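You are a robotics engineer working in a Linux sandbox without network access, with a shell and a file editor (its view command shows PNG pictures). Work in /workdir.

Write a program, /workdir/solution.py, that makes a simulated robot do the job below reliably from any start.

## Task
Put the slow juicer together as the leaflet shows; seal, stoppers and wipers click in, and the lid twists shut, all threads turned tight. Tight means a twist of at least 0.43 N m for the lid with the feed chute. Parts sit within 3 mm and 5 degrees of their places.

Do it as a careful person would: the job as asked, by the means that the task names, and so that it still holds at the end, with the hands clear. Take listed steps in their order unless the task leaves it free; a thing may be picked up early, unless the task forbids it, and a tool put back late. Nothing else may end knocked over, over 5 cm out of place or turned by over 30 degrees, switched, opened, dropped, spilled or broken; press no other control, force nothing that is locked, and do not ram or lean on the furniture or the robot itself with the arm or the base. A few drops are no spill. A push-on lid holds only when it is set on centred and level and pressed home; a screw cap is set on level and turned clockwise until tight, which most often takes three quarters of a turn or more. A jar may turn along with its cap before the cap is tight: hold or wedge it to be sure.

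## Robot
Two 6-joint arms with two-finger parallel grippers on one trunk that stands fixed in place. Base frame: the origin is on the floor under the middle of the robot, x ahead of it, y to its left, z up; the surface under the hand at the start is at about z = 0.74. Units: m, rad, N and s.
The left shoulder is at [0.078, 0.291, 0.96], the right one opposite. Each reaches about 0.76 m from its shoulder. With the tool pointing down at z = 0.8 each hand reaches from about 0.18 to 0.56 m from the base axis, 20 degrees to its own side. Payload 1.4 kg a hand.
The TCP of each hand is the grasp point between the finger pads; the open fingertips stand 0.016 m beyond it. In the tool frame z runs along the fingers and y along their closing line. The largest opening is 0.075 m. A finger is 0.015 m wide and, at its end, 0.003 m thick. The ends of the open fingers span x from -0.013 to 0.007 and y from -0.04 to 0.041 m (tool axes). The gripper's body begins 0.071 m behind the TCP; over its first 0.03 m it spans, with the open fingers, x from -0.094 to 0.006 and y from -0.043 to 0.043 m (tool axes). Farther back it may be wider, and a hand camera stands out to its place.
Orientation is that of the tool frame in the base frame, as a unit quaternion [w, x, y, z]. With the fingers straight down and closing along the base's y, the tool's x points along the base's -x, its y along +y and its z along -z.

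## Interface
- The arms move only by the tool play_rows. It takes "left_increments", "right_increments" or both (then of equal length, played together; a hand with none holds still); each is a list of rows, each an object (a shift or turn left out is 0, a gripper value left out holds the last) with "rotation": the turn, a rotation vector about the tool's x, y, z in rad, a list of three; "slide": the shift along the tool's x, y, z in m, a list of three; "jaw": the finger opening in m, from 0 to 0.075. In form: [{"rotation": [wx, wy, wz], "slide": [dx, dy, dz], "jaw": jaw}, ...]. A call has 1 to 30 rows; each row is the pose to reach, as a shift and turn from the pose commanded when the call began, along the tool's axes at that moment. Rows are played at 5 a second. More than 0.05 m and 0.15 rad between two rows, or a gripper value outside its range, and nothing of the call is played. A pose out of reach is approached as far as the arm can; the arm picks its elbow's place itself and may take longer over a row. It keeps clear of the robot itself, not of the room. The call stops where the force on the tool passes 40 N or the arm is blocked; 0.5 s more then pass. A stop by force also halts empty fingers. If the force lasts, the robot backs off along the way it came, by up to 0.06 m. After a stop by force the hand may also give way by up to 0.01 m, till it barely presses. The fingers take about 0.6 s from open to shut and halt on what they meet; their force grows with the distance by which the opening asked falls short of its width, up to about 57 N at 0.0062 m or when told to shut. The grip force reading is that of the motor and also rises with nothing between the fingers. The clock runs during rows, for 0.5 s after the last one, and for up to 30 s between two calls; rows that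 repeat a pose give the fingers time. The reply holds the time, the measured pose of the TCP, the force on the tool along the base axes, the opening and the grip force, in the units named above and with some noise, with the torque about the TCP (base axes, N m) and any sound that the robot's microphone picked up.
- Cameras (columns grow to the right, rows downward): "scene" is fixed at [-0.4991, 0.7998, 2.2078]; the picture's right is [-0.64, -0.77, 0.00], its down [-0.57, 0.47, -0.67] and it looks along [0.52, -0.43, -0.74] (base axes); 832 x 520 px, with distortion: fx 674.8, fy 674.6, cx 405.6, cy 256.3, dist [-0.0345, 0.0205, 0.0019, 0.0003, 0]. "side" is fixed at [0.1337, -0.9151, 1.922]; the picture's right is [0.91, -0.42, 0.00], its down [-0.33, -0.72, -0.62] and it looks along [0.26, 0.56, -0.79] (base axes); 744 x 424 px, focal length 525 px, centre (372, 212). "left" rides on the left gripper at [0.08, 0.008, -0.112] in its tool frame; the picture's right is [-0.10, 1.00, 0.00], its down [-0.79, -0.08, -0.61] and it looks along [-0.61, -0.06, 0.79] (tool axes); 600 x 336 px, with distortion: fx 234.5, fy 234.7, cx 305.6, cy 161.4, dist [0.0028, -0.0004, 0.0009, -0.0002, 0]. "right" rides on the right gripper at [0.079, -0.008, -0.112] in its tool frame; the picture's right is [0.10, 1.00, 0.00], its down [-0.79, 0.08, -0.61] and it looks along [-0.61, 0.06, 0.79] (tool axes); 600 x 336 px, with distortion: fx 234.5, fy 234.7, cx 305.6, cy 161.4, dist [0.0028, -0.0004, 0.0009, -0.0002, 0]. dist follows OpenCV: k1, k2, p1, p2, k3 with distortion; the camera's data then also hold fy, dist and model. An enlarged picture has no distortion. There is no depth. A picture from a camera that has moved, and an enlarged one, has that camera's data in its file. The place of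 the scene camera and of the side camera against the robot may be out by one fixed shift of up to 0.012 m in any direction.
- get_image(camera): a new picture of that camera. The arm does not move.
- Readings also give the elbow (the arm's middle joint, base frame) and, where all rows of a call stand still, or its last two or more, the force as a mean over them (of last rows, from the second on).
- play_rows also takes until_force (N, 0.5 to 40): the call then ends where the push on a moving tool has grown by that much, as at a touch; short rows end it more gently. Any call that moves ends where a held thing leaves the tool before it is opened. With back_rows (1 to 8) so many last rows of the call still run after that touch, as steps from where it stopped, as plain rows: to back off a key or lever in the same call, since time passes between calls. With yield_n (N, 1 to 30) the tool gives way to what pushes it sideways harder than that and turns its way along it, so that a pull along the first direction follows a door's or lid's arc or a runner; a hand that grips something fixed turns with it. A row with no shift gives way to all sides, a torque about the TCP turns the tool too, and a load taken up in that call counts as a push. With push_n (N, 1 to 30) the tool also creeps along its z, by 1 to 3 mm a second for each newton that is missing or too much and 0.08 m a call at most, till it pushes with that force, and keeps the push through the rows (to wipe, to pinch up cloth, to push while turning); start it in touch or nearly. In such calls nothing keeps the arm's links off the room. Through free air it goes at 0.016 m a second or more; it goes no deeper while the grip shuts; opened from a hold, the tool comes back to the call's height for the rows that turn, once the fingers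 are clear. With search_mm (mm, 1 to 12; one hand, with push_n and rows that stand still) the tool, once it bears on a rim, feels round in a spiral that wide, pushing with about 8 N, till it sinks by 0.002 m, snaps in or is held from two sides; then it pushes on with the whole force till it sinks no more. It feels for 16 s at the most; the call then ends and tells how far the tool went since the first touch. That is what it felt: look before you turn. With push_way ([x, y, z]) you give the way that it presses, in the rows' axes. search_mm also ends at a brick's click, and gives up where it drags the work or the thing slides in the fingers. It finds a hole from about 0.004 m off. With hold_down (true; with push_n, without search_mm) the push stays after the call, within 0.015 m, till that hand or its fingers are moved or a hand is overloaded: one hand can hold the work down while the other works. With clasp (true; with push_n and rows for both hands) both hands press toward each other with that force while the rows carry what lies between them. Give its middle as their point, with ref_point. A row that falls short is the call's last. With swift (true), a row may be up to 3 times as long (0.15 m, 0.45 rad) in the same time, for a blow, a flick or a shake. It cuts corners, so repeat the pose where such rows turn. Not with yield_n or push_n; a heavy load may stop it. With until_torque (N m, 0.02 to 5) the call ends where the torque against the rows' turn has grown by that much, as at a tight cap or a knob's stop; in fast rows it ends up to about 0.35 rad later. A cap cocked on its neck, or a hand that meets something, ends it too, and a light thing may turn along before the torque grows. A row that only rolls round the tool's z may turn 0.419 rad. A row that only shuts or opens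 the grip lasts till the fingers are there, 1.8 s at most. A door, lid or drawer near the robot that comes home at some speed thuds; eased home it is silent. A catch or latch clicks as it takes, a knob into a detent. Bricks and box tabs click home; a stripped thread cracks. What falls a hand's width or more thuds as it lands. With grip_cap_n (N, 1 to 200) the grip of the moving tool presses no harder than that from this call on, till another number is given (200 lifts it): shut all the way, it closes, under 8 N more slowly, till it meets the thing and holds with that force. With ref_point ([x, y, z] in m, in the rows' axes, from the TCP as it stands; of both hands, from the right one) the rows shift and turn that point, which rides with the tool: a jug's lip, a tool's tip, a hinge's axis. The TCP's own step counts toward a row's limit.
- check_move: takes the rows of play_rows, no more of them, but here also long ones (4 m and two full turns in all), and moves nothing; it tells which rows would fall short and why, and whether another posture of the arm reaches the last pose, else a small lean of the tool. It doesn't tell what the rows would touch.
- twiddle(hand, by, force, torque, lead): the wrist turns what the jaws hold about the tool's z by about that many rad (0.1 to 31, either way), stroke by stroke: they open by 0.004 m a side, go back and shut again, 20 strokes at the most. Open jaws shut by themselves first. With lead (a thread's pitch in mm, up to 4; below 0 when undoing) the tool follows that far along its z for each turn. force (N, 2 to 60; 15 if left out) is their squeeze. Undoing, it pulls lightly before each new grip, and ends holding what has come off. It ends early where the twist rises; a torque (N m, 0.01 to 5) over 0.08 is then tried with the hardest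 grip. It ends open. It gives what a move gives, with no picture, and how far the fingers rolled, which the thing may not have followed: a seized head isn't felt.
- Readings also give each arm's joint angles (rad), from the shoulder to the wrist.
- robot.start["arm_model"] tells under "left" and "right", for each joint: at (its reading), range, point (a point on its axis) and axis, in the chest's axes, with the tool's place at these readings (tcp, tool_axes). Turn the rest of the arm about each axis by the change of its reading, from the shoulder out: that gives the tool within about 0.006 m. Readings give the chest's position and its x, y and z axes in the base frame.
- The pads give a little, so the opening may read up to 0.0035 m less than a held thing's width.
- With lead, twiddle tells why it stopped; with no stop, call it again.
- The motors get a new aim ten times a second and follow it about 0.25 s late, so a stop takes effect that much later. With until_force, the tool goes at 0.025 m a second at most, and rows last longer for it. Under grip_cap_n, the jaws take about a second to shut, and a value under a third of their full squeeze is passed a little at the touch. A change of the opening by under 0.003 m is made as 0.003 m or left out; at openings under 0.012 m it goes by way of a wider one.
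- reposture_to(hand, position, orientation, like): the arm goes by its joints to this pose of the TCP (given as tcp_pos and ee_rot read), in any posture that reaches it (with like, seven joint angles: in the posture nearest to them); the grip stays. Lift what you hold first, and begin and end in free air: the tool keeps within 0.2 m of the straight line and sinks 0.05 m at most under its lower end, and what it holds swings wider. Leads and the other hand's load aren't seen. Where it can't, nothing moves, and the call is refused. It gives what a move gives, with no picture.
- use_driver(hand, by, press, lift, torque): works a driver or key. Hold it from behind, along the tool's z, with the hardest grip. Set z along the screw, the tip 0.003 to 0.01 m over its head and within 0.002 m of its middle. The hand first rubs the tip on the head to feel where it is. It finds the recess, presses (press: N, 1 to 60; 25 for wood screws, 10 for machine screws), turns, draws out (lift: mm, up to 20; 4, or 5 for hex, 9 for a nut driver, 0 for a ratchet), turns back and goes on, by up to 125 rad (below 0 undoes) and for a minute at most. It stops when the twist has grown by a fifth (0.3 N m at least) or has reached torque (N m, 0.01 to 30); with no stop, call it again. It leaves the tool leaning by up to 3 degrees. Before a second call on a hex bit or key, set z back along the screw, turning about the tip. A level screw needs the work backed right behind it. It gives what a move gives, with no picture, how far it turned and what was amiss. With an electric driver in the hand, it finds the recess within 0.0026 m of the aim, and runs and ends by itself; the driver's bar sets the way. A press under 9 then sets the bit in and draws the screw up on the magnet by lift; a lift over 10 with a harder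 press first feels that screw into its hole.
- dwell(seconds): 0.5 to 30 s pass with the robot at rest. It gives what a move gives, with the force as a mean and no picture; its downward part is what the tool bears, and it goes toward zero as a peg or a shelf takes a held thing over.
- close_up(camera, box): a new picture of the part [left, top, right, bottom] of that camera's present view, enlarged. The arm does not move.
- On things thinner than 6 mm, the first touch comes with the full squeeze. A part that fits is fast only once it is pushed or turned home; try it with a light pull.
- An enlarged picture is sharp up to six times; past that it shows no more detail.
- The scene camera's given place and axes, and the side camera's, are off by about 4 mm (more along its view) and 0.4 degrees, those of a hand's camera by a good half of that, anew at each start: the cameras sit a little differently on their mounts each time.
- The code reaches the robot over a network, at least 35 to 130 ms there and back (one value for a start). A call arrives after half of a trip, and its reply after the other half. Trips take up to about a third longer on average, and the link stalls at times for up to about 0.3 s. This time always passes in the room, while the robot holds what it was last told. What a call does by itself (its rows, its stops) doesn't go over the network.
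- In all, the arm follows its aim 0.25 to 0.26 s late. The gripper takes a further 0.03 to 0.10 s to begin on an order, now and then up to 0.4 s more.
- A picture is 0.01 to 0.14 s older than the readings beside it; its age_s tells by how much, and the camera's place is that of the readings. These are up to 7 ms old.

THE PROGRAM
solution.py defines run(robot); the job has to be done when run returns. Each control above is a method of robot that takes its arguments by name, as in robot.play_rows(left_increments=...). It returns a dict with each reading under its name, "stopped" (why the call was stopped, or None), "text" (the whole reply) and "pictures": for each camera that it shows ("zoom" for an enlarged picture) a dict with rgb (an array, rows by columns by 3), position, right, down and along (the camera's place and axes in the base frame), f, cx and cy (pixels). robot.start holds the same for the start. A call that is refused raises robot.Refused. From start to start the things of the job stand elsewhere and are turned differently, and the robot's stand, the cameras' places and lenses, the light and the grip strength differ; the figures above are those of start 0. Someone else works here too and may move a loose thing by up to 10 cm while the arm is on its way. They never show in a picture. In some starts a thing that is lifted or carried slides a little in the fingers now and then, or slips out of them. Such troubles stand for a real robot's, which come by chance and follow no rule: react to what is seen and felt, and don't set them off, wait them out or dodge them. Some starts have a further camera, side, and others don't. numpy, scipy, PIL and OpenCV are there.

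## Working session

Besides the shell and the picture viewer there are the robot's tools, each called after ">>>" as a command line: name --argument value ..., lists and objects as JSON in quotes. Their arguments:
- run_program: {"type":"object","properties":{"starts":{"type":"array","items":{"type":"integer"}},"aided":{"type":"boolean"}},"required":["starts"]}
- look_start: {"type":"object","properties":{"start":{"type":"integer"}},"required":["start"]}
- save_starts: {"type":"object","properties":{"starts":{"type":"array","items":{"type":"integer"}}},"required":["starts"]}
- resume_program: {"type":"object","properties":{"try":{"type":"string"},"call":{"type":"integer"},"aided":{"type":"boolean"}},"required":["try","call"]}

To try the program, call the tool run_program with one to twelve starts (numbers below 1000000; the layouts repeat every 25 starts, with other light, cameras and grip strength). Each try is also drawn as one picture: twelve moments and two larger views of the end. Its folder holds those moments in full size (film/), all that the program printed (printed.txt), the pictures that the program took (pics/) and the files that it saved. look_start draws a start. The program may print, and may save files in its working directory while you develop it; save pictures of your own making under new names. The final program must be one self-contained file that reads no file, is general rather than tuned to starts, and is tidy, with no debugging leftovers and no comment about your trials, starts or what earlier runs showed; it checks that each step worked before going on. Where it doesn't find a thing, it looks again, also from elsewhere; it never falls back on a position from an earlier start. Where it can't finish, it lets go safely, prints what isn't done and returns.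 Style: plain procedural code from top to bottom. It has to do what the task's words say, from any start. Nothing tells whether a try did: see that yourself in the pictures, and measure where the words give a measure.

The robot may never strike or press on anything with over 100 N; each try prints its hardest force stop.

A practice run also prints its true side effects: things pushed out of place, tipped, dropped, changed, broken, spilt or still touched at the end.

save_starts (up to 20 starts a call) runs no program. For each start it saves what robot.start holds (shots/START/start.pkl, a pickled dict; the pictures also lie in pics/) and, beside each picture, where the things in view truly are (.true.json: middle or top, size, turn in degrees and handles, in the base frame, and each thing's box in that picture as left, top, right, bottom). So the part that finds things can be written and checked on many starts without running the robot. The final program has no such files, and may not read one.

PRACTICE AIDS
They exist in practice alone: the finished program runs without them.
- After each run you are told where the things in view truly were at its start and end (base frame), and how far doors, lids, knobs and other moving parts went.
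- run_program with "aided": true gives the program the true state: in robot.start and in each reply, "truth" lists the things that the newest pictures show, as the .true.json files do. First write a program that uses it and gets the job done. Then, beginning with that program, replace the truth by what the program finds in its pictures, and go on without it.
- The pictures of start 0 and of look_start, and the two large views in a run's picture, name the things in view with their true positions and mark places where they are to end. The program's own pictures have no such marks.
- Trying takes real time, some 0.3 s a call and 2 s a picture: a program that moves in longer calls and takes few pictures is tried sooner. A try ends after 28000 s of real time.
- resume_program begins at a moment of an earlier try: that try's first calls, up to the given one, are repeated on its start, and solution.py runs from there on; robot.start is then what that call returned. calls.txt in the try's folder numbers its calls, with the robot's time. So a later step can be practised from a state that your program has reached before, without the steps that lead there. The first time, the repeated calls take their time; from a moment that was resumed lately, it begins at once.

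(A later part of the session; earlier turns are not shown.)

```bash
cd /workdir && cat src/40_plan*
```

```text
# ---------------------------------------------------------------- room to move, and ways to hold a part

# name -> what it goes on, its place there, and at what heights above that (mm) its way in begins,
# becomes narrow, and the part can be let go
SEATS = {
    'brush': ('base', (76, -52, 10), 30, 30, 0),
    'cup': ('base', (128, 0, 10), 4, 3.5, 0.5),
    'beaker': ('base', (-128, 0, 10), 4, 3.5, 0.5),
    'sieve': ('beaker', (0, 0, 75), 20, 6, 4),
    'drum': ('base', (0, 0, 140), 34, 13.7, 0),
    'seal': ('drum', (0, 0, 0.2), 76, 15, 4),
    'juice stopper': ('drum', (-96, 0, 34), 36, 12, 4),
    'pulp stopper': ('drum', (96, 0, 34), 36, 12, 4),
    'frame': ('drum', (0, 0, 15), 61, 61, 14),
    'wiper 1': ('frame', (53.2, 0, 5), 56, 37.4, 16),
    'wiper 2': ('frame', (-53.2, 0, 5), 56, 37.4, 16),
    'strainer': ('drum', (0, 0, 15), 61, 8, 3),
    'auger': ('drum', (0, 0, 25), 51, 9, 0),
    'lid': ('drum', (0, 0, 64), 12, 12, 6),
    'funnel': ('lid', (0, 0, 63), 12, 12, 0),
    'pusher': ('funnel', (0, 0, -46.8), 83, 61.8, 0),
}
HEADINGS = np.arange(0, 360, 10)
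ACROSS = [angle for angle in HEADINGS if abs(wrap(angle, 180)) <= 30]
# name -> faces to pinch: radius and height of their top edge, thickness, slope, depth of the grip, headings
PINCHES = {
    'brush': [(0, top, 11.8, 0, 16, np.roll(HEADINGS, -9)) for top in (60, 106)],
    'cup': [(36.6, 105, 2.5, 0, 20, HEADINGS)],
    'beaker': [(36.6, 95, 2.5, 0, 20, HEADINGS)],
    'sieve': [(36, 28.8, 10, 0, 10, HEADINGS)],
    'drum': [(62, 76, 4, 0, 22, HEADINGS)],
    'seal': [(0, 25, 42, 0, 8.5, HEADINGS)],
    'juice stopper': [(0, 25.7, 25, 0, 12, HEADINGS), (7.5, 12.85, 25.7, 90, 7, HEADINGS)],
    'pulp stopper': [(0, 25.7, 29.6, 0, 12, HEADINGS), (9.7, 12.85, 25.7, 90, 8, HEADINGS)],
    'frame': [(49.4, 45, 2.5, 0, 9, [a for a in HEADINGS if 40 <= a % 180 <= 140])],
    'wiper 1': [(0, 54, 4.4, 0, 14, (0, 180)), (0, 54, 11.6, 0, 14, (90, 270))],
    'strainer': [(45.4, 58, 4, 0, 9, HEADINGS)],
    'auger': [(0, 50, 15.6, 0, 14, HEADINGS)],
    'lid': [(0, 75, 44.8, 0, 35, HEADINGS)],
    'funnel': [(44.7, 36, 2.7, 41, 17, HEADINGS)],
    'pusher': [(0, 98, 27.8, 0, 14, HEADINGS)],
    'base': [(59.8, 150, 4.4, 3, 8.5, HEADINGS)],
}
PINCHES['wiper 2'] = PINCHES['wiper 1']
# slender parts -> how far the fingertips may pass their axis when they lie flat
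SLENDER = {'brush': 4 * MM, 'wiper 1': 0.8 * MM, 'wiper 2': 0.8 * MM}
# after how many degrees a part looks as in the leaflet again (all others are round), and after how many it fits again
LOOKS = {'brush': 360, 'drum': 360, 'frame': 180, 'wiper 1': 180, 'wiper 2': 180}
FITS = LOOKS | {'brush': 10}
LIE_DOWN = ('seal', 'juice stopper', 'pulp stopper', 'pusher')
FAR = 0.02
SPARE = 5 * MM
TRIED = []   # the grips of the present step: part, hand and tool pose
HAND_BALLS = np.array([(-44, 0, -170, 50), (-44, 0, -125, 50), (-44, 0, -85, 50), (40, 0, -125, 25), (85, 0, -120, 32)]) * MM


def thin_out(points, spacing):
    return points[np.unique((points / spacing).round(), axis=0, return_index=True)[1]]


def hand_cloud():
    """Points on the hand: place, the share of the opening that moves them, and the room that they want."""
    rows = []
    for side, part in FINGERS.items():
        points = np.vstack([skin(s, 2.5 * MM) for s in part['solids']])
        for chosen, spacing, room in ((points[:, 2] > -0.015, 4, 0), (points[:, 2] <= -0.015, 10, 2)):
            rows += [(*p, side / 2, room * MM) for p in thin_out(points[chosen], spacing * MM)]
    rows += [(*p, 0, 7 * MM) for part in (PALM, LENS) for p in thin_out(part['skin'], 0.022)]
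    return np.array(rows)


CLOUD = hand_cloud()
TIPS = np.array([(x, 0, 13.8) for x in (-5.8, 6.3)]) * MM


def hand_points(opening):
    return CLOUD[:, :3] + np.outer(CLOUD[:, 3] * opening, Y)


def make_grips(name, pinches):
    """The ways to hold a part, by kind and heading: tool poses in its frame, each kind's thickness, tilt and cost."""
    around = np.array([standing(None, angle * DEG) for angle in HEADINGS])
    found = []
    for radius, top, width, slope, depth, headings in pinches:
        pad = np.array([(x, 0, z) for z in np.arange(13.8, -40 if radius else 1, -1.5)
                        for x in np.arange(6.2, -18.7 + 0.93 * z if radius else -6, -1.5)]) * MM
        for tilt, flip in itertools.product(np.arange(-80, 81, 5) * DEG, (0, np.pi) if radius else (0,)):
            leaning = turn(-tilt * Y) @ np.diag([-1.0, 1, -1])
            face = pad @ leaning.T
            low = face[:, 2].min() + depth * MM
            middles = [face[face[:, 2] < low, 0].mean()]
            if name in SLENDER and abs(tilt) > 0.6 and width > 10:
                middles.append(np.sign(tilt) * ((np.sign(tilt) * face[:, 0]).max() - SLENDER[name]))
            for extra, x in enumerate(middles):
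                tools = (around @ pose(turn(slope * DEG * Y), [radius * MM, 0, top * MM])
                         @ standing(None, np.pi / 2 + flip) @ pose(leaning, [-x, 0, -low]))
                points = apply(tools[HEADINGS == headings[0]][0], hand_points((width + 5) * MM))
                if (distance(PARTS[name], points) > CLOUD[:, 4] - 0.5 * MM).all():
                    found.append((tools, np.isin(HEADINGS, headings), width * MM, tilt, 0.15 * tilt ** 2 + 1.5 * extra))
    return dict(zip(('tool', 'valid', 'width', 'tilt', 'cost'), map(np.array, zip(*found))))


GRIPS = {name: make_grips(name, pinches) for name, pinches in PINCHES.items()}
TOUCHES = {name: make_grips(name, [(0, top, opening, 0, 0.1, headings)]) for name, top, opening, headings in (
    ('seal', 25, 24, HEADINGS), ('juice stopper', 25.7, 0, HEADINGS), ('pulp stopper', 25.7, 0, HEADINGS),
    ('wiper 1', 54, 0, ACROSS), ('wiper 2', 54, 0, ACROSS))}


def gaps_to(part, m, points, room):
    """The gaps between points that want some room and a part at pose m, up to FAR."""
    p = apply(inverse(m), points)
    near = np.flatnonzero((np.abs(p - part['box'][0]) < part['box'][1] + FAR).all(1))
    gaps = np.full(len(points), FAR)
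    gaps[near] = np.minimum(FAR, distance(part, p[near]) - room[near])
    return gaps


def held_by(hand):
    return next((name for name in PARTS if PARENT.get(name) == hand), None)


def other(hand):
    return HANDS[hand == 'left']


def obstacles(skip=()):
    """The parts that no hand holds, each with its pose; those to skip are left out with all that sits on them."""
    return [(PARTS[name], where(name)) for name in PLACE if name in PARTS and {*skip, *ARMS}.isdisjoint(chain(name))]


def whole_arm(hand, q):
    tool = tool_at(hand, q)
    return hand_solids(tool, OPENING[hand]) + [(LENS, tool)] + arm_solids(hand, q)


def arm_balls(hand, q):
    """Balls that wrap an arm from its elbow to its wrist: their middles and radii."""
    frames = links(hand, np.asarray(q))
    forearm = np.linspace(frames[2][..., :3, 3], frames[3][..., :3, 3], 6, axis=-2)
    return np.concatenate([forearm, carried(frames[3], [(-0.06, 0, 0.07), WRIST])], -2), np.r_[[0.055] * 6, 0.05, 0.045]


def balls(hand, q, laden=True):
    """The same, together with those round the hand and its load."""
    load, (centres, radii) = laden and held_by(hand), arm_balls(hand, q)
    on_tool = [*HAND_BALLS, (0, 0, 0, 0.015 + OPENING[hand] / 2), (-0.02, 0, -0.04, 0.035 + 0.4 * OPENING[hand])]
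    on_tool = np.array(on_tool + ([(*apply(PLACE[load], pivot(load)), PARTS[load]['radius'])] if load else []))
    return np.concatenate([centres, carried(links(hand, np.asarray(q))[-1], on_tool[:, :3])], -2), np.r_[radii, on_tool[:, 3]]


def apart(left, right):
    """The gap between the two arms at their readings; stacks of them are broadcast."""
    (a, own), (b, others) = balls('left', left), balls('right', right)
    return (norm(a[..., None, :] - b[..., None, :, :]) - own[:, None] - others).min((-2, -1))


def gap_to_other(hand, way, others):
    """The gap between the two arms at each of one arm's readings, with the other at any of its own."""
    return apart(*[np.array(way)[:, None], np.array(others)][::SIDE[hand]]).min(1)


def gaps_of(poses, points, room, things):
    """The least gap, at each of the poses, between points that ride on it and the things."""
    points = carried(poses, points).reshape(-1, 3)
    room = np.tile(room, len(poses))
    centre, half = (points.max(0) + points.min(0)) / 2, np.ptp(points, axis=0) / 2
    gaps = np.minimum(FAR, points[:, 2] - room - TABLE)
    for part, m in things:
        if (np.abs(apply(m, part['middle']) - centre) < half + part['radius'] + FAR).all():
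            gaps = np.minimum(gaps, gaps_to(part, m, points, room + 5 * MM * (part is TRUNK)))
    return gaps.reshape(len(poses), -1).min(1)


def clearance(tools, opening, things, load=None):
    """The least gap, at each pose, between the hand with its load and the things, the mats and the trunk."""
    points, room = hand_points(opening), CLOUD[:, 4]
    if load:
        more = apply(PLACE[load], thin_out(PARTS[load]['skin'], 0.01))
        points, room = np.vstack([points, more]), np.r_[room, np.zeros(len(more))]
    return gaps_of(np.array(tools), points, room, things + [(TRUNK, np.eye(4))])


def trunk_room(hand, q):
    """By how much the gap between an arm and the trunk is wider than the robot wants it."""
    centres, radii = balls(hand, q, laden=False)
    return (distance(TRUNK, centres.reshape(-1, 3)).reshape(centres.shape[:-1]) - radii).min(-1) - 0.01


def arm_room(hand, way, things):
    """The least gap, at each reading, between the arm from its elbow to its wrist and the things or the trunk."""
    centres, radii = arm_balls(hand, way)
    gaps = [(distance(part, apply(inverse(m), centres.reshape(-1, 3))).reshape(len(way), -1) - radii).min(1)
            for part, m in things if apply(m, part['middle'])[2] + part['radius'] > centres[..., 2].min() - 0.08]
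    return np.min(gaps + [trunk_room(hand, way)], 0)


def way_out(tools):
    """The direction in which open fingers leave a part: as nearly upward as their faces allow."""
    across = tools[..., :3, 1]
    return unit(Z - across * across[..., 2:])


def along(tools, direction, lengths):
    out = np.repeat(tools[..., None, :, :], len(lengths), -3)
    out[..., :3, 3] += np.asarray(direction)[..., None, :] * np.array(lengths)[:, None]
    return out


def effort(hand, ways, least=0.09):
    """How awkward each row of tool poses is for the arm; infinite where one is out of reach."""
    q = angles_for(hand, ways)
    margin = slack(q).min(-1)
    strain = 0.05 / np.maximum(margin, least)
    return np.where(margin > least, strain + 3 * strain ** 2 + 0.25 * (q[..., 4] ** 2).max(-1), np.inf)


def grip_costs(name, m, rise):
    """The cost, for each hand, of each grip on a part at pose m that is to be lifted by rise."""
    grips = GRIPS[name]
    tools = m @ grips['tool']
    usable = grips['valid'] & (np.abs(tools[..., 2, 1]) < (0.75 if name == 'funnel' else 0.45))
    usable &= (tools[..., 2, 2] < 0) & (carried(tools, TIPS)[..., 2].min(-1) > floor_under(m[:3, 3]) + 0.7 * MM)
    tools = tools[usable]
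    ways = np.concatenate([along(tools, way_out(tools), [0, 0.05]), along(tools, Z, [rise])], -3)
    costs = np.full((2, *usable.shape), np.inf)
    costs[:, usable] = [effort(hand, ways) + 0.3 * np.arccos(-tools[:, 2, 2].clip(-1, 1)) ** 2
                        + 3 * max(-SIDE[hand] * m[1, 3] - 0.1, 0) for hand in HANDS]
    return costs


def tried_before(name, hand, tools):
    """How much each tool pose resembles the grips on a part that the present step has tried already."""
    likenesses = [1 - norm(norm((tools - tool)[..., :3, :] * [1, 1, 1, 30])) for *who, tool in TRIED if who == [name, hand]]
    return np.clip(likenesses + [0 * tools[..., 0, 0]], 0, 1).sum(0)


def crowding(hand, tool, opening, things, least=0.7 * MM):
    """What the lack of room for the open hand costs."""
    gap = min(clearance(along(tool, way_out(tool), [0, 0.012, 0.03, 0.05]), opening, things).min(),
              arm_room(hand, [angles_for(hand, tool)], things)[0] - 3 * MM)
    return 2 * MM / max(gap, 0.5 * MM) - 2 * MM / FAR if gap > least else np.inf


def seat_of(name):
    parent, at, *_ = SEATS[name]
    return where(parent) @ pose(None, np.array(at) * MM)


def way_in(name):
    return np.array(SEATS[name][2:]) * MM


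def rest_tilts(name):
    """The tilts at which a part can rest on a level top."""
    points = PARTS[name]['skin']
    side = np.c_[norm(points[:, :2]), points[:, 2] - points[:, 2].mean()]
    profile = np.vstack([side, side * [-1, 1]])
    hull = ConvexHull(profile)
    tilts = [np.arctan2(nr, -nz) for (nr, nz, _), ends in zip(hull.equations, hull.simplices)
             if nr > -1e-6 and np.prod(profile[ends] @ [nz, -nr]) < -MM ** 2]
    return sorted(np.abs(tilts))


def rests(name):
    """The ways in which a part can rest on the table, the usual one first: for each, its turns about the upright."""
    if name in MATS:
        return [[turn(angle * DEG * Z) for angle in range(-16, 17, 4)]]
    if name == 'base':
        return [[turn(angle * DEG * Z) for angle in range(0, 360, 6)]]
    if name == 'brush':
        tilts = [turn(90 * DEG * Y) @ turn(roll * DEG * Z) for roll in (180, 90, -90, 0)]
    else:
        tilts = [turn(tilt * Y) for tilt in ((0, np.pi / 2) if 'wiper' in name else rest_tilts(name))]
    period = 360 if name == 'auger' else LOOKS.get(name, 1)
    return [[turn(angle * DEG * Z) @ tilt for angle in range(0, period if abs(tilt[2, 2]) > 0.99 else 360, 15)]
            for tilt in tilts]


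def floor_under(points, margin=0.0):
    """The height of the table or mat under each point, with the mats made wider by a margin."""
    on_mat = [(np.abs(apply(inverse(where(name)), points)[..., :2]) < PARTS[name]['box'][1][:2] + margin).all(-1)
              for name in MATS if name in PLACE]
    return np.where(np.any([points[..., 0] < -np.inf] + on_mat, 0), MAT, TABLE)


def resting(name, rotation, point):
    """The pose in which a part, so turned, rests with its middle over a point; the brush may lie on its rests."""
    m = pose(rotation, point - rotation @ pivot(name))
    points = apply(m, PARTS[name]['skin'])
    floor = floor_under(points) if name in SEATS else TABLE
    if name == 'brush' and 'right mat' in PLACE:
        stands = apply(where('right mat'), np.c_[STANDS['right mat'], [0, 0]] * MM)
        floor += 7 * MM * (norm((points[:, None] - stands)[..., :2]).min(0) < 0.01).all()
    return shifted(m, (floor - points[:, 2]).max() * Z)


def free_places(name, count):
    """Poses in which a part can be put down on or between the mats, clear of their edges and of all else."""
    points, things = thin_out(PARTS[name]['skin'], 0.012), obstacles([name, *MATS])
    may_lie = name in LIE_DOWN or where(name)[2, 2] < 0.7
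    tilts = [turns[0] for turns in rests(name)[:None if may_lie else 1] if turns[0][2, 2] > -0.7]
    found = []
    for _ in range(20 * count):
        spot = [apply(where(mat), DICE.uniform(-1, 1, 3) * [0.17, 0.14, 0]) for mat in MATS]
        rotation = turn(DICE.uniform(0, 2 * np.pi) * Z) @ DICE.choice(tilts)
        m = resting(name, rotation, spot[0] + (spot[1] - spot[0]) * DICE.choice([0, 1, DICE.random()]))
        foot = apply(m, points[(points @ rotation[2]) < (points @ rotation[2]).min() + 0.009])
        if np.ptp([floor_under(foot, margin) for margin in (-0.015, 0.015)]) == 0 and all(
                gaps_to(part, at, apply(m, points), 0 * points[:, 0]).min() >= FAR for part, at in things):
            found.append(m)
        if len(found) == count:
            break
    return found


def cheapest_move(name, symmetry, places=()):
    """The first move of the cheapest chain that brings a part to its seat, by way of any of the places.

    Gives the chain's cost, the hand, the kind and heading of its grip, the part's next pose, and
    whether that is its seat.
    """
    grips, things = GRIPS[name], obstacles([name])
    top, _, low = way_in(name)
    poses = [where(name), shifted(seat_of(name), low * Z), *places]
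    costs = np.array([grip_costs(name, m, top + 0.012 - low if k == 1 else 0.045) for k, m in enumerate(poses)])
    costs[0] += [tried_before(name, hand, poses[0] @ grips['tool']) for hand in HANDS]
    costs = costs.reshape(*costs.shape[:3], -1, symmetry.get(name, 10) // 10)
    alike, checked = costs.min(3), set()
    while True:
        to_go, levels = np.where(np.arange(len(poses)) == 1, 0, np.inf), []
        for _ in range(3 if places else 1):
            setting = alike + to_go[:, None, None, None]
            moves = alike + setting.min(0) + grips['cost'][:, None] + 1
            levels.append((setting, moves))
            to_go = np.where(np.arange(len(poses)) == 1, 0, moves.min((1, 2, 3)))
        if np.isinf(to_go[0]):
            return np.inf, None
        at, holds = 0, []
        for setting, moves in levels[::-1]:
            if at != 1:
                hand, kind, k = np.unravel_index(np.argmin(moves[at]), moves.shape[1:])
                at, here = np.argmin(setting[:, hand, kind, k]), at
                holds += [(place, hand, kind, np.argmin(costs[place, hand, kind, :, k]), k) for place in (here, at)]
        tools = [grips['tool'][kind].reshape(*costs.shape[3:], 4, 4)[j, k] for _, _, kind, j, k in holds]
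        if checked.issuperset(holds):
            (_, hand, kind, _, _), place = holds[0], holds[1][0]
            return to_go[0], dict(hand=HANDS[hand], grip=tools[0], width=grips['width'][kind], seat=place == 1,
                                  goal=poses[place] @ tools[1] @ inverse(tools[0]))
        for hold, tool in zip(holds, tools):
            place, hand, kind, *_ = hold
            if hold not in checked:
                opening = grips['width'][kind] + 2 * (2 * MM if place == 1 else SPARE)
                costs[hold] += crowding(HANDS[hand], poses[place] @ tool, opening, things)
                alike[place] = costs[place].min(2)
                checked.add(hold)


def next_move(name):
    cost, move = cheapest_move(name, LOOKS)
    print('direct', name, cost)  #DBG
    if cost > 3.5:
        cost, move = cheapest_move(name, FITS, free_places(name, 200))
        print('via', name, cost, move and move['seat'])  #DBG
    return move
```

```bash
cd /workdir && cat src/45_move* src/50_look*
```

```text
# ---------------------------------------------------------------- moving the arms

LINE = {}      # the robot, and its last reply
HEARD = []     # the sounds of each call
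AIM = {}       # hand -> the joint angles last commanded
WANT = {}      # hand -> the readings that this aim is meant to bring about
TRIM = {}      # hand -> what the joints have been found to need beyond that
LOAD = {}      # hand -> the weight that it bears
ADRIFT = set()  # hands whose aim the robot has changed by itself
STIFFNESS = np.array([80, 80, 80, 10, 10, 10])
SHAKE = np.array([0.5, 0.7, -0.7, 0.7, 0.7, 0.7]) * DEG
CALMING = [(-1) ** k * size for k, size in enumerate(np.linspace(1.5, 0.5, 8))] + [0]


class Setback(Exception):
    """A step did not go as planned."""


def call(control, **arguments):
    try:
        reply = LINE['reply'] = getattr(LINE['robot'], control)(**arguments)
    except LINE['robot'].Refused as refusal:
        raise Setback(f'the robot refused a move: {refusal}') from refusal
    HEARD.append(reply.get('heard') or '')
    for hand in HANDS:
        track(hand, joints(hand, read_pose(reply, hand)))
        OPENING[hand] = reply[hand + '_opening']
    return reply


def aim_for(hand, q, down=0.0, twist=0.0):
    """The command under which the soft joints stand at q, bear the hand's load, press down and twist clockwise."""
    return q + TRIM[hand] + np.array([0, 0, LOAD[hand] - down, 0, 0, -twist]) @ jacobian(hand, q) / STIFFNESS


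def rows_for(hand, aims, **more):
    back = inverse(links(hand, AIM[hand])[-1])
    rows, last = [], np.zeros(3)
    for step in (back @ links(hand, q)[-1] for q in aims):
        short = turn_of(step)
        last = min(short, short - 2 * np.pi * unit(short), key=lambda vector: norm(vector - last))
        rows.append({'slide': step[:3, 3].tolist(), 'rotation': last.tolist(), **more})
    return rows


def allowed(ways):
    """Whether the robot would take its hands along these readings without meeting itself."""
    rows = {hand + '_increments': rows_for(hand, way) for hand, way in ways.items()}
    return 'would meet' not in LINE['robot'].check_move(**rows)['text']


def play(aims, jaws=None, **options):
    """Send joint aims, a list for each hand. Tells whether they were played to their end."""
    count = max(map(len, aims.values()))
    for done in range(0, count, 24):
        rows = {}
        for hand, way in aims.items():
            way = [way[min(k, len(way) - 1)] for k in range(done, min(done + 24, count))]
            jaw = {'jaw': float(np.clip(jaws[hand], 0, WIDEST))} if jaws else {}
            rows[hand + '_increments'] = rows_for(hand, way, **jaw)
            AIM[hand] = way[-1]
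            loosen(hand, 0.3, 0.08)
        reply = call('play_rows', **rows, **options)
        if reply['stopped'] or any('out of reach' in key for key in reply):
            for hand in aims:
                AIM[hand] = WANT[hand] = ANGLES[hand]
                TRIM[hand] = np.zeros(6)
                ADRIFT.add(hand)
            return False
    return True


def renew_aim(hand):
    """Give the arm a known aim where it stands; for free air only."""
    m = links(hand, ANGLES[hand])[-1]
    q = joints(hand, m)
    call('reposture_to', hand=hand, position=m[:3, 3].tolist(),
         orientation=np.roll(Rotation.from_matrix(m[:3, :3]).as_quat(), 1).tolist(),
         like=LINE['reply'][hand + '_joint angles'])
    AIM[hand] = WANT[hand] = q
    ADRIFT.discard(hand)


def in_steps(hand, corners, stride=0.03):
    """Joint angles from the first corner through the others, so close that the tool's steps stay within stride."""
    way = []
    for a, b in zip(corners, corners[1:]):
        rates = [jacobian(hand, q) @ (b - a) for q in (a, (a + b) / 2, b)]
        count = int(max(max(norm(rate[:3]), 0.3 * norm(rate[3:])) for rate in rates) / stride) + 1
        way += list(np.linspace(a, b, count + 1)[1:])
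    return way


def follow(ways, calm=False, tremble=0.0, down=(0,), twist=0.0, jaws=None, **options):
    """Lead the hands along lists of readings, pressing down with a force for each; the last force stays.

    Shaking frees the joints from their friction.
    """
    aims = {}
    for hand, way in ways.items():
        rows = [aim_for(hand, q, down[min(k, len(down) - 1)], twist) for k, q in enumerate(way)]
        shaken = [row + tremble * (-1) ** (len(way) - k) * SHAKE for k, row in enumerate(rows)]
        aims[hand] = in_steps(hand, [AIM[hand], shaken[0]], 0.04) + shaken[1:]
        aims[hand] += [rows[-1] + size * SHAKE for size in (CALMING if calm else [0])]
        WANT[hand] = way[-1]
    return play(aims, jaws, **options)


def straight(hand, goal, stride=0.02):
    """Readings along a straight line to a pose."""
    start = tool_at(hand, WANT[hand])
    count = int(max(norm(goal[:3, 3] - start[:3, 3]), 0.25 * norm(turn_of(goal @ inverse(start)))) / stride) + 1
    way = angles_for(hand, np.array([between(start, goal, (k + 1) / count) for k in range(count)]))
    if slack(way).min() < 0.02:
        raise Setback(f'the {hand} hand cannot reach that far')
    return list(way)


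def glide(goals, stride=0.02, **options):
    if not follow({hand: straight(hand, goal, stride) for hand, goal in goals.items()}, **options):
        raise Setback('a hand was stopped')


def settle(goals, stride=0.012):
    """Glide through free air, come to rest, and learn from what the joints still miss."""
    glide(goals, stride, tremble=0.7, calm=True)
    for hand in goals:
        miss = WANT[hand] - ANGLES[hand]
        print('    settle',hand,miss/DEG,(jacobian(hand,ANGLES[hand])[:3]@miss/MM).round(1))  #DBG
        TRIM[hand] = np.clip(TRIM[hand] + miss - np.clip(0.7 * miss, -0.3 * DEG, 0.3 * DEG), -3 * DEG, 3 * DEG)


def set_jaws(jaws, **options):
    return play({hand: [AIM[hand]] for hand in jaws}, jaws, **options)


def raised(hand, q, height):
    """Readings that hold the hand higher up: straight above if the arm can do that, else by a swing."""
    above = angles_for(hand, shifted(tool_at(hand, q), height * Z))
    return above if slack(above) > 0.06 else q + np.array([0, -2, 0, 1, 0, 0]) * height


def route(hand, end):
    """Readings from the present ones to end that keep the arm and its load clear of everything."""
    start, load, things = WANT[hand], held_by(hand), obstacles()
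    if slack(end) < 0.02:
        return None
    detours = [[]] + [[raised(hand, start, a), raised(hand, end, b)]
                      for a, b in sorted(itertools.product((0, 0.06, 0.12, 0.2, 0.3), repeat=2), key=sum)[1:]]
    for size in np.linspace(0.1, 0.5, 60):
        a, b = (raised(hand, q, 0.2 * DICE.random()) for q in (start, end))
        detours.append([a, (a + b) / 2 + [0, -0.3, 0, 0.15, 0, 0] + size * DICE.normal(size=6), b])
    best = -np.inf, None
    for corners in detours:
        if corners and slack(np.array(corners)).min() < min(0.06, slack(start), slack(end)):
            continue
        way = np.array([start] + in_steps(hand, [start, *corners, end]))
        tools = tool_at(hand, way)
        length = np.r_[0, np.cumsum(norm(np.diff(tools[:, :3, 3], axis=0)))]
        gaps = np.array([clearance(tools, OPENING[hand], things, load), arm_room(hand, way, things),
                         gap_to_other(hand, way, [WANT[other(hand)]]) - 0.03])
        ends = np.minimum(gaps[:, :1] + 0.1 * length, gaps[:, -1:] + 0.1 * (length[-1] - length))
        spare = min((gaps - np.minimum(ends - MM, 0.9 * FAR)).min(), 0)
        if (spare > best[0] and (gaps > np.minimum(ends - 4 * MM, 6 * MM)).all()
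                and allowed({hand: way[::-1][::len(way) // 25 + 1][::-1]})):
            narrow = np.minimum(gaps[0, 1:], gaps[0, :-1]) < 0.015
            best = spare, [q for a, b, slow in zip(way, way[1:], narrow) for q in np.linspace(a, b, 2 + 2 * slow)[1:]]
        if best[0] == 0:
            break
    return best[1]


def travel(hand, goal, needed=True):
    """Take a hand to a pose round all that is in the way. Tells whether there was a way."""
    if hand in ADRIFT:
        renew_aim(hand)
    way = route(hand, angles_for(hand, goal))
    if needed and not way and travel(other(hand), resting_pose(other(hand), 0.3), False):
        way = route(hand, angles_for(hand, goal))
    if way:
        TRIM[hand] = np.zeros(6)
        if not follow({hand: way}):
            raise Setback(f'the {hand} hand was stopped on its way')
    elif needed:
        raise Setback(f'there is no free way for the {hand} hand')
    return bool(way)


def hovering(hand, x, y, z, outward, tilt):
    """A pose with the fingers down and tilted ahead; y and the turn outward count toward the hand's own side."""
    rotation = turn(SIDE[hand] * outward * DEG * Z) @ turn(-tilt * DEG * Y) @ np.diag([-1.0, 1, -1])
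    return pose(rotation, [x, SIDE[hand] * y, z])


def resting_pose(hand, aside=0.0):
    """A pose over the hand's own mat, or swung aside from there by some length."""
    return turned(hovering(hand, 0.34, 0.33, 1.0, 0, 15), aside / 0.28 * SIDE[hand] * Z, shoulder(hand))


def go_home(*hands):
    for hand in hands:
        if norm(where(hand)[:3, 3] - resting_pose(hand)[:3, 3]) > 0.03:
            travel(hand, resting_pose(hand))

# ---------------------------------------------------------------- looking

PLAIN = {}    # camera -> its unenlarged picture's size, focal length and centre
MOUNT = {}    # hand -> its camera's place as the robot gives it


def begin(robot):
    """Set up what is known of the robot and its cameras."""
    LINE.update(robot=robot, reply=robot.start)
    for hand in HANDS:
        arm, read = hand + ' arm', read_pose(robot.start, hand)
        PARENT.update({hand: arm, hand + ' camera': hand})
        PLACE[hand], TRIM[hand], LOAD[hand] = np.eye(4), np.zeros(6), 0.0
        track(hand, joints(hand, read))
        causes = np.diag([0.4 * DEG] * 3 + [2.2 * DEG] * 3 + [3.5 * MM] * 3 + [0.7 * DEG] * 2)
        causes[6, 1:4] = 4.6 * MM / DEG * np.diag(causes)[1:4]
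        DOUBT[np.ix_(SLOT[arm], SLOT[arm])] = causes @ causes.T
        MOUNT[hand] = PLACE[hand + ' camera'] = inverse(read) @ camera_pose(robot.start['pictures'][hand])
        loosen(hand + ' camera', 2.3, 0.22)
    for hand in HANDS:
        renew_aim(hand)
    for name, picture in robot.start['pictures'].items():
        camera = name + ' camera' * (name in HANDS)
        if name not in HANDS:
            assume(camera, camera_pose(picture), 9, 0.45)
        PLAIN[camera] = dict(blank_shot(picture, camera), name=name)


def fixed_cameras():
    return [camera for camera in PLAIN if camera not in PARENT]


def enlarge(camera, box):
    picture = LINE['robot'].close_up(camera=PLAIN[camera]['name'], box=[float(edge) for edge in box])['pictures']['zoom']
    if camera in PARENT:
        hand = PARENT[camera]
        track(hand, joints(hand, camera_pose(picture) @ inverse(MOUNT[hand])))
    return make_shot(picture, camera)


def shoot(camera, points, margin):
    """An enlarged picture of some points and a margin round them, if the camera has them in view."""
    plain = PLAIN[camera]
    pixels, depth = project(plain, points)
    inside = (depth > 0.03) & (np.abs(pixels - plain['size'] / 2) < plain['size'] / 2).all(1)
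    if inside.mean() < 0.3:
        return None
    pad = margin * plain['f'] / np.median(depth[inside])
    low, high = pixels[inside].min(0) - pad, pixels[inside].max(0) + pad
    size = plain['size'] * np.clip(((high - low) / plain['size']).max(), 1 / 6, 1)
    corner = np.clip((low + high - size) / 2, 0, plain['size'] - size)
    return enlarge(camera, [*corner, *(corner + size)])


def unsure(name, base=None):
    """The largest standard deviation of a thing's place, as seen from another."""
    return np.sqrt(np.linalg.eigvalsh(doubt_of(name, base, np.eye(3)))[-1])


def shoot_at(camera, name, points=None):
    points = apply(where(name), PARTS[name]['skin']) if points is None else points
    return shoot(camera, points, 8 * MM + 2.5 * unsure(name, camera))


def squashed(name):
    return name == 'sieve' and PARENT.get(name) in HANDS


def usable(views):
    return [(shot, name) for shot, name in views
            if shot and not squashed(name) and len(edge_points(shot, name)[0]) >= 12]


def allow_jolt(views, name, *looseness):
    """Loosen a part that may have slid or been pushed, if the views then fit it clearly better."""
    def support():
        result = fit(views)
        return np.average(result['support'][own], weights=result['count'][own] + 1)

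    views = usable(views)
    own = np.array([seen == name for _, seen in views])
    if own.any():
        kept, firm = DOUBT.copy(), support()
        loosen(name, *looseness)
        loose = support()
        print('  jolt', name, round(firm, 2), round(loose, 2), 'JOLTED' * int(loose >= 1.15 * firm))  #DBG
        if loose < 1.15 * firm:
            DOUBT[:] = kept


def measure(views, least=0.3):
    """Fit the views, leave out those that don't bear their part out, and take over the rest.

    Gives the best support of each part, and None for a part that no picture could show.
    """
    seen = dict.fromkeys(name for _, name in views)
    views = usable(views)
    while views:
        result = fit(views)
        good = result['support'] >= min(least, result['support'].max() + (result['support'].max() < least))
        for (_, name), support, kept in zip(views, result['support'], good):
            if not kept or good.all():
                seen[name] = max(seen[name] or 0, support)
        if good.all():
            take_over(result, 0)
            break
        views = list(itertools.compress(views, good))
    return seen


def missing(support):
    return support is not None and support < 0.25


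def look(names, cameras, points=None, jolt=None):
    """Measure parts in pictures of the first one, or of the given points; gives the first one's support.

    Jolt is by how much the first part may have been moved unnoticed.
    """
    shots = [shoot_at(camera, names[0], points) for camera in cameras]
    views = [(shot, name) for shot in shots for name in names]
    if jolt:
        allow_jolt(views, names[0], *jolt)
    return measure(views)[names[0]]


def see_fingers(hand):
    """Find how the camera sits on the hand from a picture of the open fingers."""
    camera = hand + ' camera'
    measure([(shoot(camera, apply(where(hand), OPEN_HAND['creases'][:, :3]), 8 * MM), hand)])


def view_poses(hand, target, distances):
    """Poses of a hand that put the target in its camera's view above the fingers, and the directions to the camera."""
    mount = PLACE[hand + ' camera']
    axes = np.meshgrid(np.arange(0, 360, 15), np.arange(-10, 61, 14), (-25, 0, 25), (16, 28), distances)
    azimuth, tilt, aside, up, distance = (axis.ravel() for axis in axes)
    rotations = Rotation.from_euler('yz', np.c_[-tilt, azimuth], degrees=True).as_matrix() * [-1, 1, -1]
    rays = unit(np.c_[-np.tan(up * DEG), np.tan(aside * DEG), np.ones(len(up))])
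    tools = np.tile(np.eye(4), (len(up), 1, 1))
    tools[:, :3, :3] = rotations
    tools[:, :3, 3] = target - np.einsum('nij,nj->ni', rotations, mount[:3, 3] + rays * distance[:, None])
    return tools, -np.einsum('nij,nj->ni', rotations, rays)


def aim_camera(hand, points, unlike=None, busy=(), distances=(0.26, 0.32), skip=()):
    """Bring a hand's camera to a free place from which it sees the points, best across a given direction.

    Busy are readings that the other arm is about to have; skip are parts that don't count as hiding.
    """
    mount, worker = PLACE[hand + ' camera'], other(hand)
    tools, ways = view_poses(hand, points.mean(0), distances)
    q, lenses = angles_for(hand, tools), (tools @ mount)[:, :3, 3]
    costs = effort(hand, tools[:, None]) + 0.15 * norm(q - ANGLES[hand]) + 3 * (ways[:, 2] - 0.7) ** 2
    costs += 20 * np.maximum(0.15 - lenses[:, 0], 0) + 10 * np.maximum(0.05 - SIDE[hand] * tools[:, 1, 3], 0)
    if unlike is not None:
        costs += 2 * (ways @ unlike) ** 2
    things, busy = obstacles(), [*busy, WANT[worker]]
    screens = [(part, inverse(m)) for part, m in obstacles(skip) + whole_arm(worker, busy[0])]
    offers = []
    for k in np.argsort(costs)[:300]:
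        if np.isinf(costs[k]) or len(offers) > 5 and costs[k] > sorted(offers)[5][0]:
            break
        if min(gap_to_other(hand, [q[k]], busy) - 0.035, arm_room(hand, [q[k]], things), clearance([tools[k]], WIDEST, things)) >= FAR:
            hidden = np.max([hides(part, apply(back, points), apply(back, lenses[k])) * 0.6 ** part['clear']
                             for part, back in screens], 0)
            offers.append((costs[k] + 4 * hidden.mean(), k))
    for _, k in sorted(offers)[:6]:
        if travel(hand, tools[k], needed=False):
            return True
    return False
```

```bash
cd /workdir && cat src/55_find*
```

```text
# ---------------------------------------------------------------- finding the parts

TOUR = [(0.30, 0.14, 1.05, -30, 20), (0.38, 0.17, 1.03, 25, 18), (0.48, 0.40, 1.02, 0, 30),
        (0.37, 0.49, 1.0, -35, 22), (0.27, 0.40, 1.07, 0, 22), (0.27, 0.36, 1.0, 0, 0)]

PATCH = 0.1
ORDER_OF_SEARCH = ('sieve', 'cup', 'strainer', 'funnel', 'auger', 'seal', 'juice stopper', 'pulp stopper',
                   'wiper 1', 'wiper 2', 'brush', 'frame', 'pusher', 'beaker', 'drum', 'lid')
LEAST_MERIT = 0.42
PASSES = ((0.0, 4, 0.55), (1.0, 4, 0.55), (0.2, 16, 0.48))   # of a search: leeway in colour, guesses, merit that spares it
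MERIT = {}        # name -> how well the pictures bore the part out when it was found
DOUBTED = set()   # parts that have been sought anew during the present step
# name -> red less green and yellow less blue, in percent of the brightness, and the brightness against a mat's
TINTS = {name: np.array(tint) for names, tint in (
    (MATS, (0, 1, 0)), (['base'], (31, 17, -80)), (['brush'], (-20, -11, -35)), (['cup', 'funnel'], (0, 0, -110)),
    (['beaker'], (-2, -1, -9)), (['sieve', 'juice stopper'], (-19, 17, -40)), (['drum', 'lid'], (1, 2, -29)),
    (['seal'], (21, 24, -33)), (['pulp stopper'], (4, 26, -15)), (['frame', 'pusher'], (-1, -2, -35)),
    (['wiper 1', 'wiper 2'], (-7, -14, -52)), (['strainer'], (0, 2, -84)), (['auger'], (10, 12, -92))) for name in names}


def painted(name):
    """Some points on the part of a thing's surface that has its colour."""
    points = PARTS[name]['skin']
    low, high = {'base': (0.03, 0.13), 'sieve': (0.022, 1), 'brush': (0, 0.088)}.get(name, (-1, 1))
    return DICE.permutation(points[(points[:, 2] > low) & (points[:, 2] < high)])[:30]


PAINTED = {name: painted(name) for name in PARTS}


def wide_shots(camera):
    """Enlarged pictures that together show what a camera sees of the table."""
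    if camera in PARENT:
        width, height = PLAIN[camera]['size'] / 2
        return [enlarge(camera, [left, 0, left + width, height]) for left in (0, width / 2, width)]
    patch = np.array(list(itertools.product((-0.17, 0.17), (-0.23, 0.23), (0, 0.06))))
    return list(filter(None, (shoot(camera, patch + [x, y, TABLE], 0.02) for x in (0.35, 0.65) for y in (-0.43, 0, 0.43))))


def remembered(shots, view):
    """Pictures just taken by a hand's camera, tied to the place where it is now."""
    PARENT[view], PLACE[view] = shots[0]['camera'], np.eye(4)
    forget(view)
    attach(view, None)
    return [dict(shot, camera=view) for shot in shots]


def tour(hand):
    """Pictures of the hand's side of the table from several places; later tours stop elsewhere than the first."""
    shots = []
    for view, stop in zip(VIEWS[hand], TOUR):
        goal = hovering(hand, *(stop + bool(MERIT) * DICE.uniform(-1, 1, 5) * [0.03, 0.04, 0.01, 20, 6]))
        if (slack(angles_for(hand, goal)) > 0.06 and clearance([goal], WIDEST, obstacles()) >= FAR
                and travel(hand, goal, needed=False)):
            call('dwell', seconds=0.5)
            shots += remembered(wide_shots(hand + ' camera'), view)
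    return shots


def likeness(shot, name):
    """How much each pixel of the picture, at a third of its size, has the colour of a part."""
    if name not in shot['fields']:
        rgb = cv2.resize(shot['rgb'], None, fx=1 / 3, fy=1 / 3, interpolation=cv2.INTER_AREA).astype(np.float32) + 5
        (red, green, blue), total = rgb.transpose(2, 0, 1), rgb.sum(2)
        tint = 100 * np.dstack([(red - green) / total, ((red + green) / 2 - blue) / total,
                                np.log(total / np.percentile(total, 75))])
        vivid = norm(TINTS[name][:2])
        miss = (tint - TINTS[name]) / [3 + 0.25 * vivid, 3 + 0.25 * vivid, 22 + vivid]
        shot['fields'][name] = np.float32(np.exp(-0.5 * norm(miss) ** 2) + 0.001)
    return shot['fields'][name]


def project_moved(shot, points, shifts):
    """The columns and rows of some points under each of many shifts."""
    camera = where(shot['camera'])
    x, y, z = (np.add.outer(np.float32(a), np.float32(b))
               for a, b in zip((shifts @ camera[:3, :3]).T, apply(inverse(camera), points).T))
    zoom = float(shot['f']) / np.maximum(z, 1e-3)
    return x * zoom + float(shot['centre'][0]), y * zoom + float(shot['centre'][1])


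def tinted(shots, name, shifts):
    """For each shift of a part: how much of it has its colour in the pictures, and how many of them show it."""
    colour, weight = 0, 0
    for shot in shots:
        columns, rows = project_moved(shot, apply(where(name), PAINTED[name]), shifts)
        found = cv2.remap(likeness(shot, name), (columns - 1) / 3, (rows - 1) / 3, cv2.INTER_NEAREST)
        colour, weight = colour + found.mean(1), weight + (found > 0).mean(1)
    return colour / (weight + 0.3), weight


def best_shots(points, shots, count):
    """The pictures that show some points best, one at most from each place."""
    offers = {}
    for shot in shots:
        pixels, depth = project(shot, points)
        inside = (depth > 0.05) & (np.abs(pixels - shot['size'] / 2) < shot['size'] / 2).all(1)
        if inside.mean() > 0.3:
            share = (~behind_robot(shot, points[inside])).sum() / len(points)
            worth = share * min(shot['f'] / depth[inside].mean(), 1500) ** 0.25
            if share > 0.3 and worth > offers.get(shot['camera'], [0])[0]:
                offers[shot['camera']] = worth, shot
    return [shot for _, shot in sorted(offers.values(), key=lambda offer: -offer[0])[:count]]


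def square(half, step):
    side = np.arange(-round(half / step), round(half / step) + 1) * step
    return np.array([(x, y, 0) for x in side for y in side])


def patches_of(shots):
    """The middles of squares that cover the table, each with the pictures that show it best."""
    spots = [np.array([x, y, TABLE]) for x in np.arange(0.22, 0.85, PATCH) for y in np.arange(-0.65, 0.7, PATCH)]
    patches = [(spot, best_shots(spot + 0.03 * Z + square(PATCH / 2, PATCH / 4), shots, 5)) for spot in spots]
    return [patch for patch in patches if patch[1]]


def vacant(name, points):
    """Which of the points on the table have room for a part, as far as the other parts go."""
    if name in MATS:
        return points[:, 1] * SIDE[name.split()[0]] > 0
    room = np.ones(len(points), bool)
    for part, m in obstacles([name, *MATS]):
        centre, half = apply(m, part['middle']), part['box'][1][:2].min() + PARTS[name]['box'][1].min()
        room &= (norm((points - centre)[:, :2]) > max(0.7 * half, 0.014)) | (centre[2] > MAT + 0.1)
    return room


def sweep(name, rotation, spot, half, shots, leeway):
    """Move a part, so turned, over a square of the table: the best score of its edges and colour, and its pose there."""
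    step = np.clip(PARTS[name]['radius'] / 14, 3 * MM, 7 * MM)
    shifts = square(half, step)
    if name in SEATS:
        shifts[:, 2] = floor_under(spot + shifts) - floor_under(spot)
    put(name, resting(name, rotation, spot))
    edges = 0
    for shot in shots:
        points, _, normals = edge_points(shot, name, rough=True)
        at = project_moved(shot, apply(where(name), points), shifts)
        scores = agreement(shot, *at, normals, max(1, round(0.6 * step * scale_at(shot, name))))
        edges += (scores + cv2.dilate(scores.reshape(round(len(scores) ** 0.5), -1), None).ravel()) / 2
    colour, weight = tinted(shots, name, shifts)
    scores = edges / (weight + 1) * (0.25 + np.maximum(colour, leeway)) * vacant(name, spot + shifts)
    return scores.max(), resting(name, rotation, spot + shifts[np.argmax(scores)])


def foremost(offers, count, share):
    """The offer with the best score, and some more that reach a share of it."""
    offers = sorted(offers, key=first, reverse=True)
    return offers[:1] + [offer for offer in offers[1:count] if offer[0] > share * offers[0][0]]


def guesses_for(name, rotations, patches, shots, leeway, breadth):
    """The few poses among these turns that suit the pictures best: each with its score and the pictures that show it.

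    Leeway is how much of a part counts as having its colour in any case.
    """
    colours = []
    for spot, chosen in patches:
        put(name, resting(name, rotations[0], spot))
        shifts = square(PATCH / 2, 8 * MM)
        colours.append((np.maximum(tinted(chosen, name, shifts)[0], leeway) * vacant(name, spot + shifts)).max())
    some = rotations[::3 if len(rotations) > 9 else 1]
    rough = [(*max((sweep(name, rotation, spot, PATCH / 2, chosen, leeway) for rotation in some), key=first), chosen)
             for (spot, chosen), colour in zip(patches, colours) if colour >= 0.4 * max(colours)]
    guesses = []
    for score, m, chosen in foremost(rough, breadth, 2.4 / breadth):
        chosen = best_shots(apply(m, PAINTED[name]), shots, 8) or chosen
        fine = [sweep(name, rotation, apply(m, pivot(name)), 0.015, chosen, leeway) for rotation in rotations]
        guesses += [(*guess, chosen) for k, guess in enumerate(fine)
                    if guess[0] >= max(fine[k - 1][0], fine[(k + 1) % len(fine)][0])]
    return foremost(guesses, breadth, 3 / breadth)


def slant_doubt(name, m):
    """How far, in degrees, a part at pose m may lean because its foot is on a mat's edge."""
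    points = apply(m, PARTS[name]['skin'])
    foot = points[points[:, 2] < points[:, 2].min() + 3 * MM]
    on_edge = name in SEATS and np.ptp([floor_under(foot, margin) for margin in (-8 * MM, 8 * MM)]) > 0
    return 0.7 + on_edge * 0.6 * np.arctan2(MAT - TABLE, norm(np.ptp(foot, axis=0)) / 1.4) / DEG


def appraise(name, shots):
    """Fit a part from where it is taken to be. Gives the merit of its edges and colour, and the fit."""
    result, before = fit([(shots[k], name) for k in DICE.permutation(len(shots))]), PLACE[name]
    put(name, result['where'][name])
    colour = tinted(shots, name, np.zeros((1, 3)))[0][0]
    PLACE[name] = before
    result['colour'] = colour  #DBG
    return np.average(result['support'], weights=result['count'] + 1) + 0.3 * colour, result


def try_pose(name, m, shots):
    """Fit a part from a guess. Gives its merit, the fit, and the prior that goes with it."""
    slant = slant_doubt(name, m) + 3 * (m[2, 2] < 0.9) if name in SEATS else 0.15 + 0.4 * (name == 'base')
    prior = m, (4, 4, 0.5 + 0.4 * slant) if name in SEATS else (10, 10, 0.7), (slant, slant, 6)
    assume(name, *prior)
    return *appraise(name, shots), prior


def locate(name, patches, shots):
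    """Seek a part on some patches of the table, and take it to be at the best find."""
    offers = []
    for (leeway, breadth, enough), (rank, rotations) in itertools.product(PASSES, enumerate(rests(name))):
        if offers and max(map(first, offers)) > (0.9 if name in LIE_DOWN and not leeway else enough):
            break
        for _, m, chosen in guesses_for(name, rotations, patches, shots, leeway, breadth):
            merit, *found = try_pose(name, m, chosen)
            print('   guess', name, rank, round(merit, 2), round(found[0]['colour'], 2), middle(name), found[0]['support'])  #DBG
            offers.append((merit - 0.12 * (rank > 0 and name not in LIE_DOWN), *found, chosen))
    MERIT[name], result, prior, chosen = max(offers, key=first)
    m = result['where'][name]
    if name in ('base', 'drum') or abs(m[2, 2]) < 0.9:
        tries = [try_pose(name, turned(m, yaw * Z, apply(m, pivot(name))), chosen) for yaw in (0, np.pi, np.pi)]
        print('flip', name, MERIT[name], np.array([t[0] for t in tries]))  #DBG
        MERIT[name], result, prior = max(tries + [(MERIT[name], result, prior)], key=first)
    assume(name, *prior)
    if name in MATS:
        put(name, result['where'][name])
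    elif MERIT[name] >= LEAST_MERIT:
        take_over(result)
    print('located', name, round(MERIT[name], 2), round(result['colour'], 2), middle(name) / MM, 'tilt', round(angle_between(Z, where(name)[:3, 2]) / DEG), 'yaw', round(heading(where(name)[:3, 0]) / DEG))  #DBG


def locate_again(name, shots):
    """Seek a part anew, close to where it is taken to be."""
    spot = middle(name) * [1, 1, 0] + TABLE * Z
    chosen = best_shots(apply(where(name), PAINTED[name]), shots, 5)
    if chosen:
        locate(name, [(spot, chosen)], shots)


def find_base(shots):
    """Find the base, and by it the errors of the places from which the pictures were taken."""
    few = [shot for shot in shots if MERIT or shot['camera'] in (*fixed_cameras(), VIEWS['left'][0])]
    locate('base', patches_of(few), few)
    for camera in dict.fromkeys(shot['camera'] for shot in shots):
        measure([(shot, 'base') for shot in shots if shot['camera'] == camera])
    locate_again('base', shots)


def close_shots(name):
    """Pictures of a part from close by, from two sides."""
    hands = [hand for hand in sorted(HANDS, key=lambda hand: -SIDE[hand] * middle(name)[1]) if not held_by(hand)]
    hand, points, ray, shots = hands[0], apply(where(name), PAINTED[name]), None, []
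    for view in VIEWS[hand][len(TOUR):]:
        if aim_camera(hand, points, ray, distances=(0.2, 0.26, 0.32), skip=[name]):
            call('dwell', seconds=0.5)
            shot = shoot(hand + ' camera', points, 0.025)
            shots += remembered([shot], view) if shot else []
            ray = unit(where(hand + ' camera')[:3, 3] - middle(name))
    go_home(hand)
    return shots


def in_place(name, shots, share):
    """Whether the pictures, as far as they show its place, bear a part out by a share of its former merit."""
    chosen = best_shots(apply(where(name), PAINTED[name]), shots, 4)
    chosen = [shot for shot in chosen if len(edge_points(shot, name)[0]) > 25]
    if not chosen:
        return True
    kept = DOUBT.copy()
    loosen(name, (1, 1, 0.3), (0.3, 0.3, 1))
    merit, result = appraise(name, chosen)
    N['placed'] = N.get('placed', '') + f' {name[:6]}:{merit / MERIT[name]:.2f}' * int(merit < 0.85 * MERIT[name])  #DBG
    if merit > max(share * MERIT[name], LEAST_MERIT) and norm(result['where'][name][:3, 3] - where(name)[:3, 3]) > 2 * MM:
        take_over(result)
    else:
        DOUBT[:] = kept
    return merit > share * MERIT[name]


def check_table(hands, names=('base', *ORDER_OF_SEARCH)):
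    """See from where the hands are that none of the loose parts has been moved."""
    shots = [shot for camera in fixed_cameras() + [hand + ' camera' for hand in hands] for shot in wide_shots(camera)]
    moved = [name for name in names if name not in PARENT and name not in DOUBTED and not in_place(name, shots, 0.55)]
    print('table', N.pop('placed', ''))  #DBG
    DOUBTED.update(moved)
    if moved:
        raise Setback(f'the {moved[0]} is not where it was')


def survey():
    """Look the whole table over: check the loose parts that are known, and seek the others."""
    for hand in HANDS:
        travel(hand, resting_pose(hand, 0.35), needed=False)
    shots = [shot for camera in fixed_cameras() for shot in wide_shots(camera)]
    for hand in HANDS:
        shots += [] if held_by(hand) else tour(hand)
        go_home(hand)
    if MERIT.get('base', 0) < LEAST_MERIT or not in_place('base', shots, 0.75):
        find_base(shots)
        if MERIT['base'] < LEAST_MERIT:
            raise Setback('the base is not to be seen')
    sought = [name for name in MATS + ORDER_OF_SEARCH
              if name not in PLACE or not (name in PARENT or name in MATS or in_place(name, shots, 0.75))]
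    print('survey', N.pop('placed', ''), sought)  #DBG
    patches = patches_of(shots)
    for name in sought:
        lose(name)
    for name in sought:
        locate(name, patches, shots)
    for name in MATS:
        locate_again(name, shots)
    for name in sought:
        if name in SEATS and (MERIT[name] < 0.62 or where(name)[2, 2] < np.cos(4 * DEG) and name != 'brush'):
            locate_again(name, shots + close_shots(name))
    unseen = [name for name in sought if name in SEATS and MERIT[name] < LEAST_MERIT]
    for name in unseen:
        lose(name)
    if unseen:
        raise Setback(f'the {unseen[0]} is not to be seen')
```

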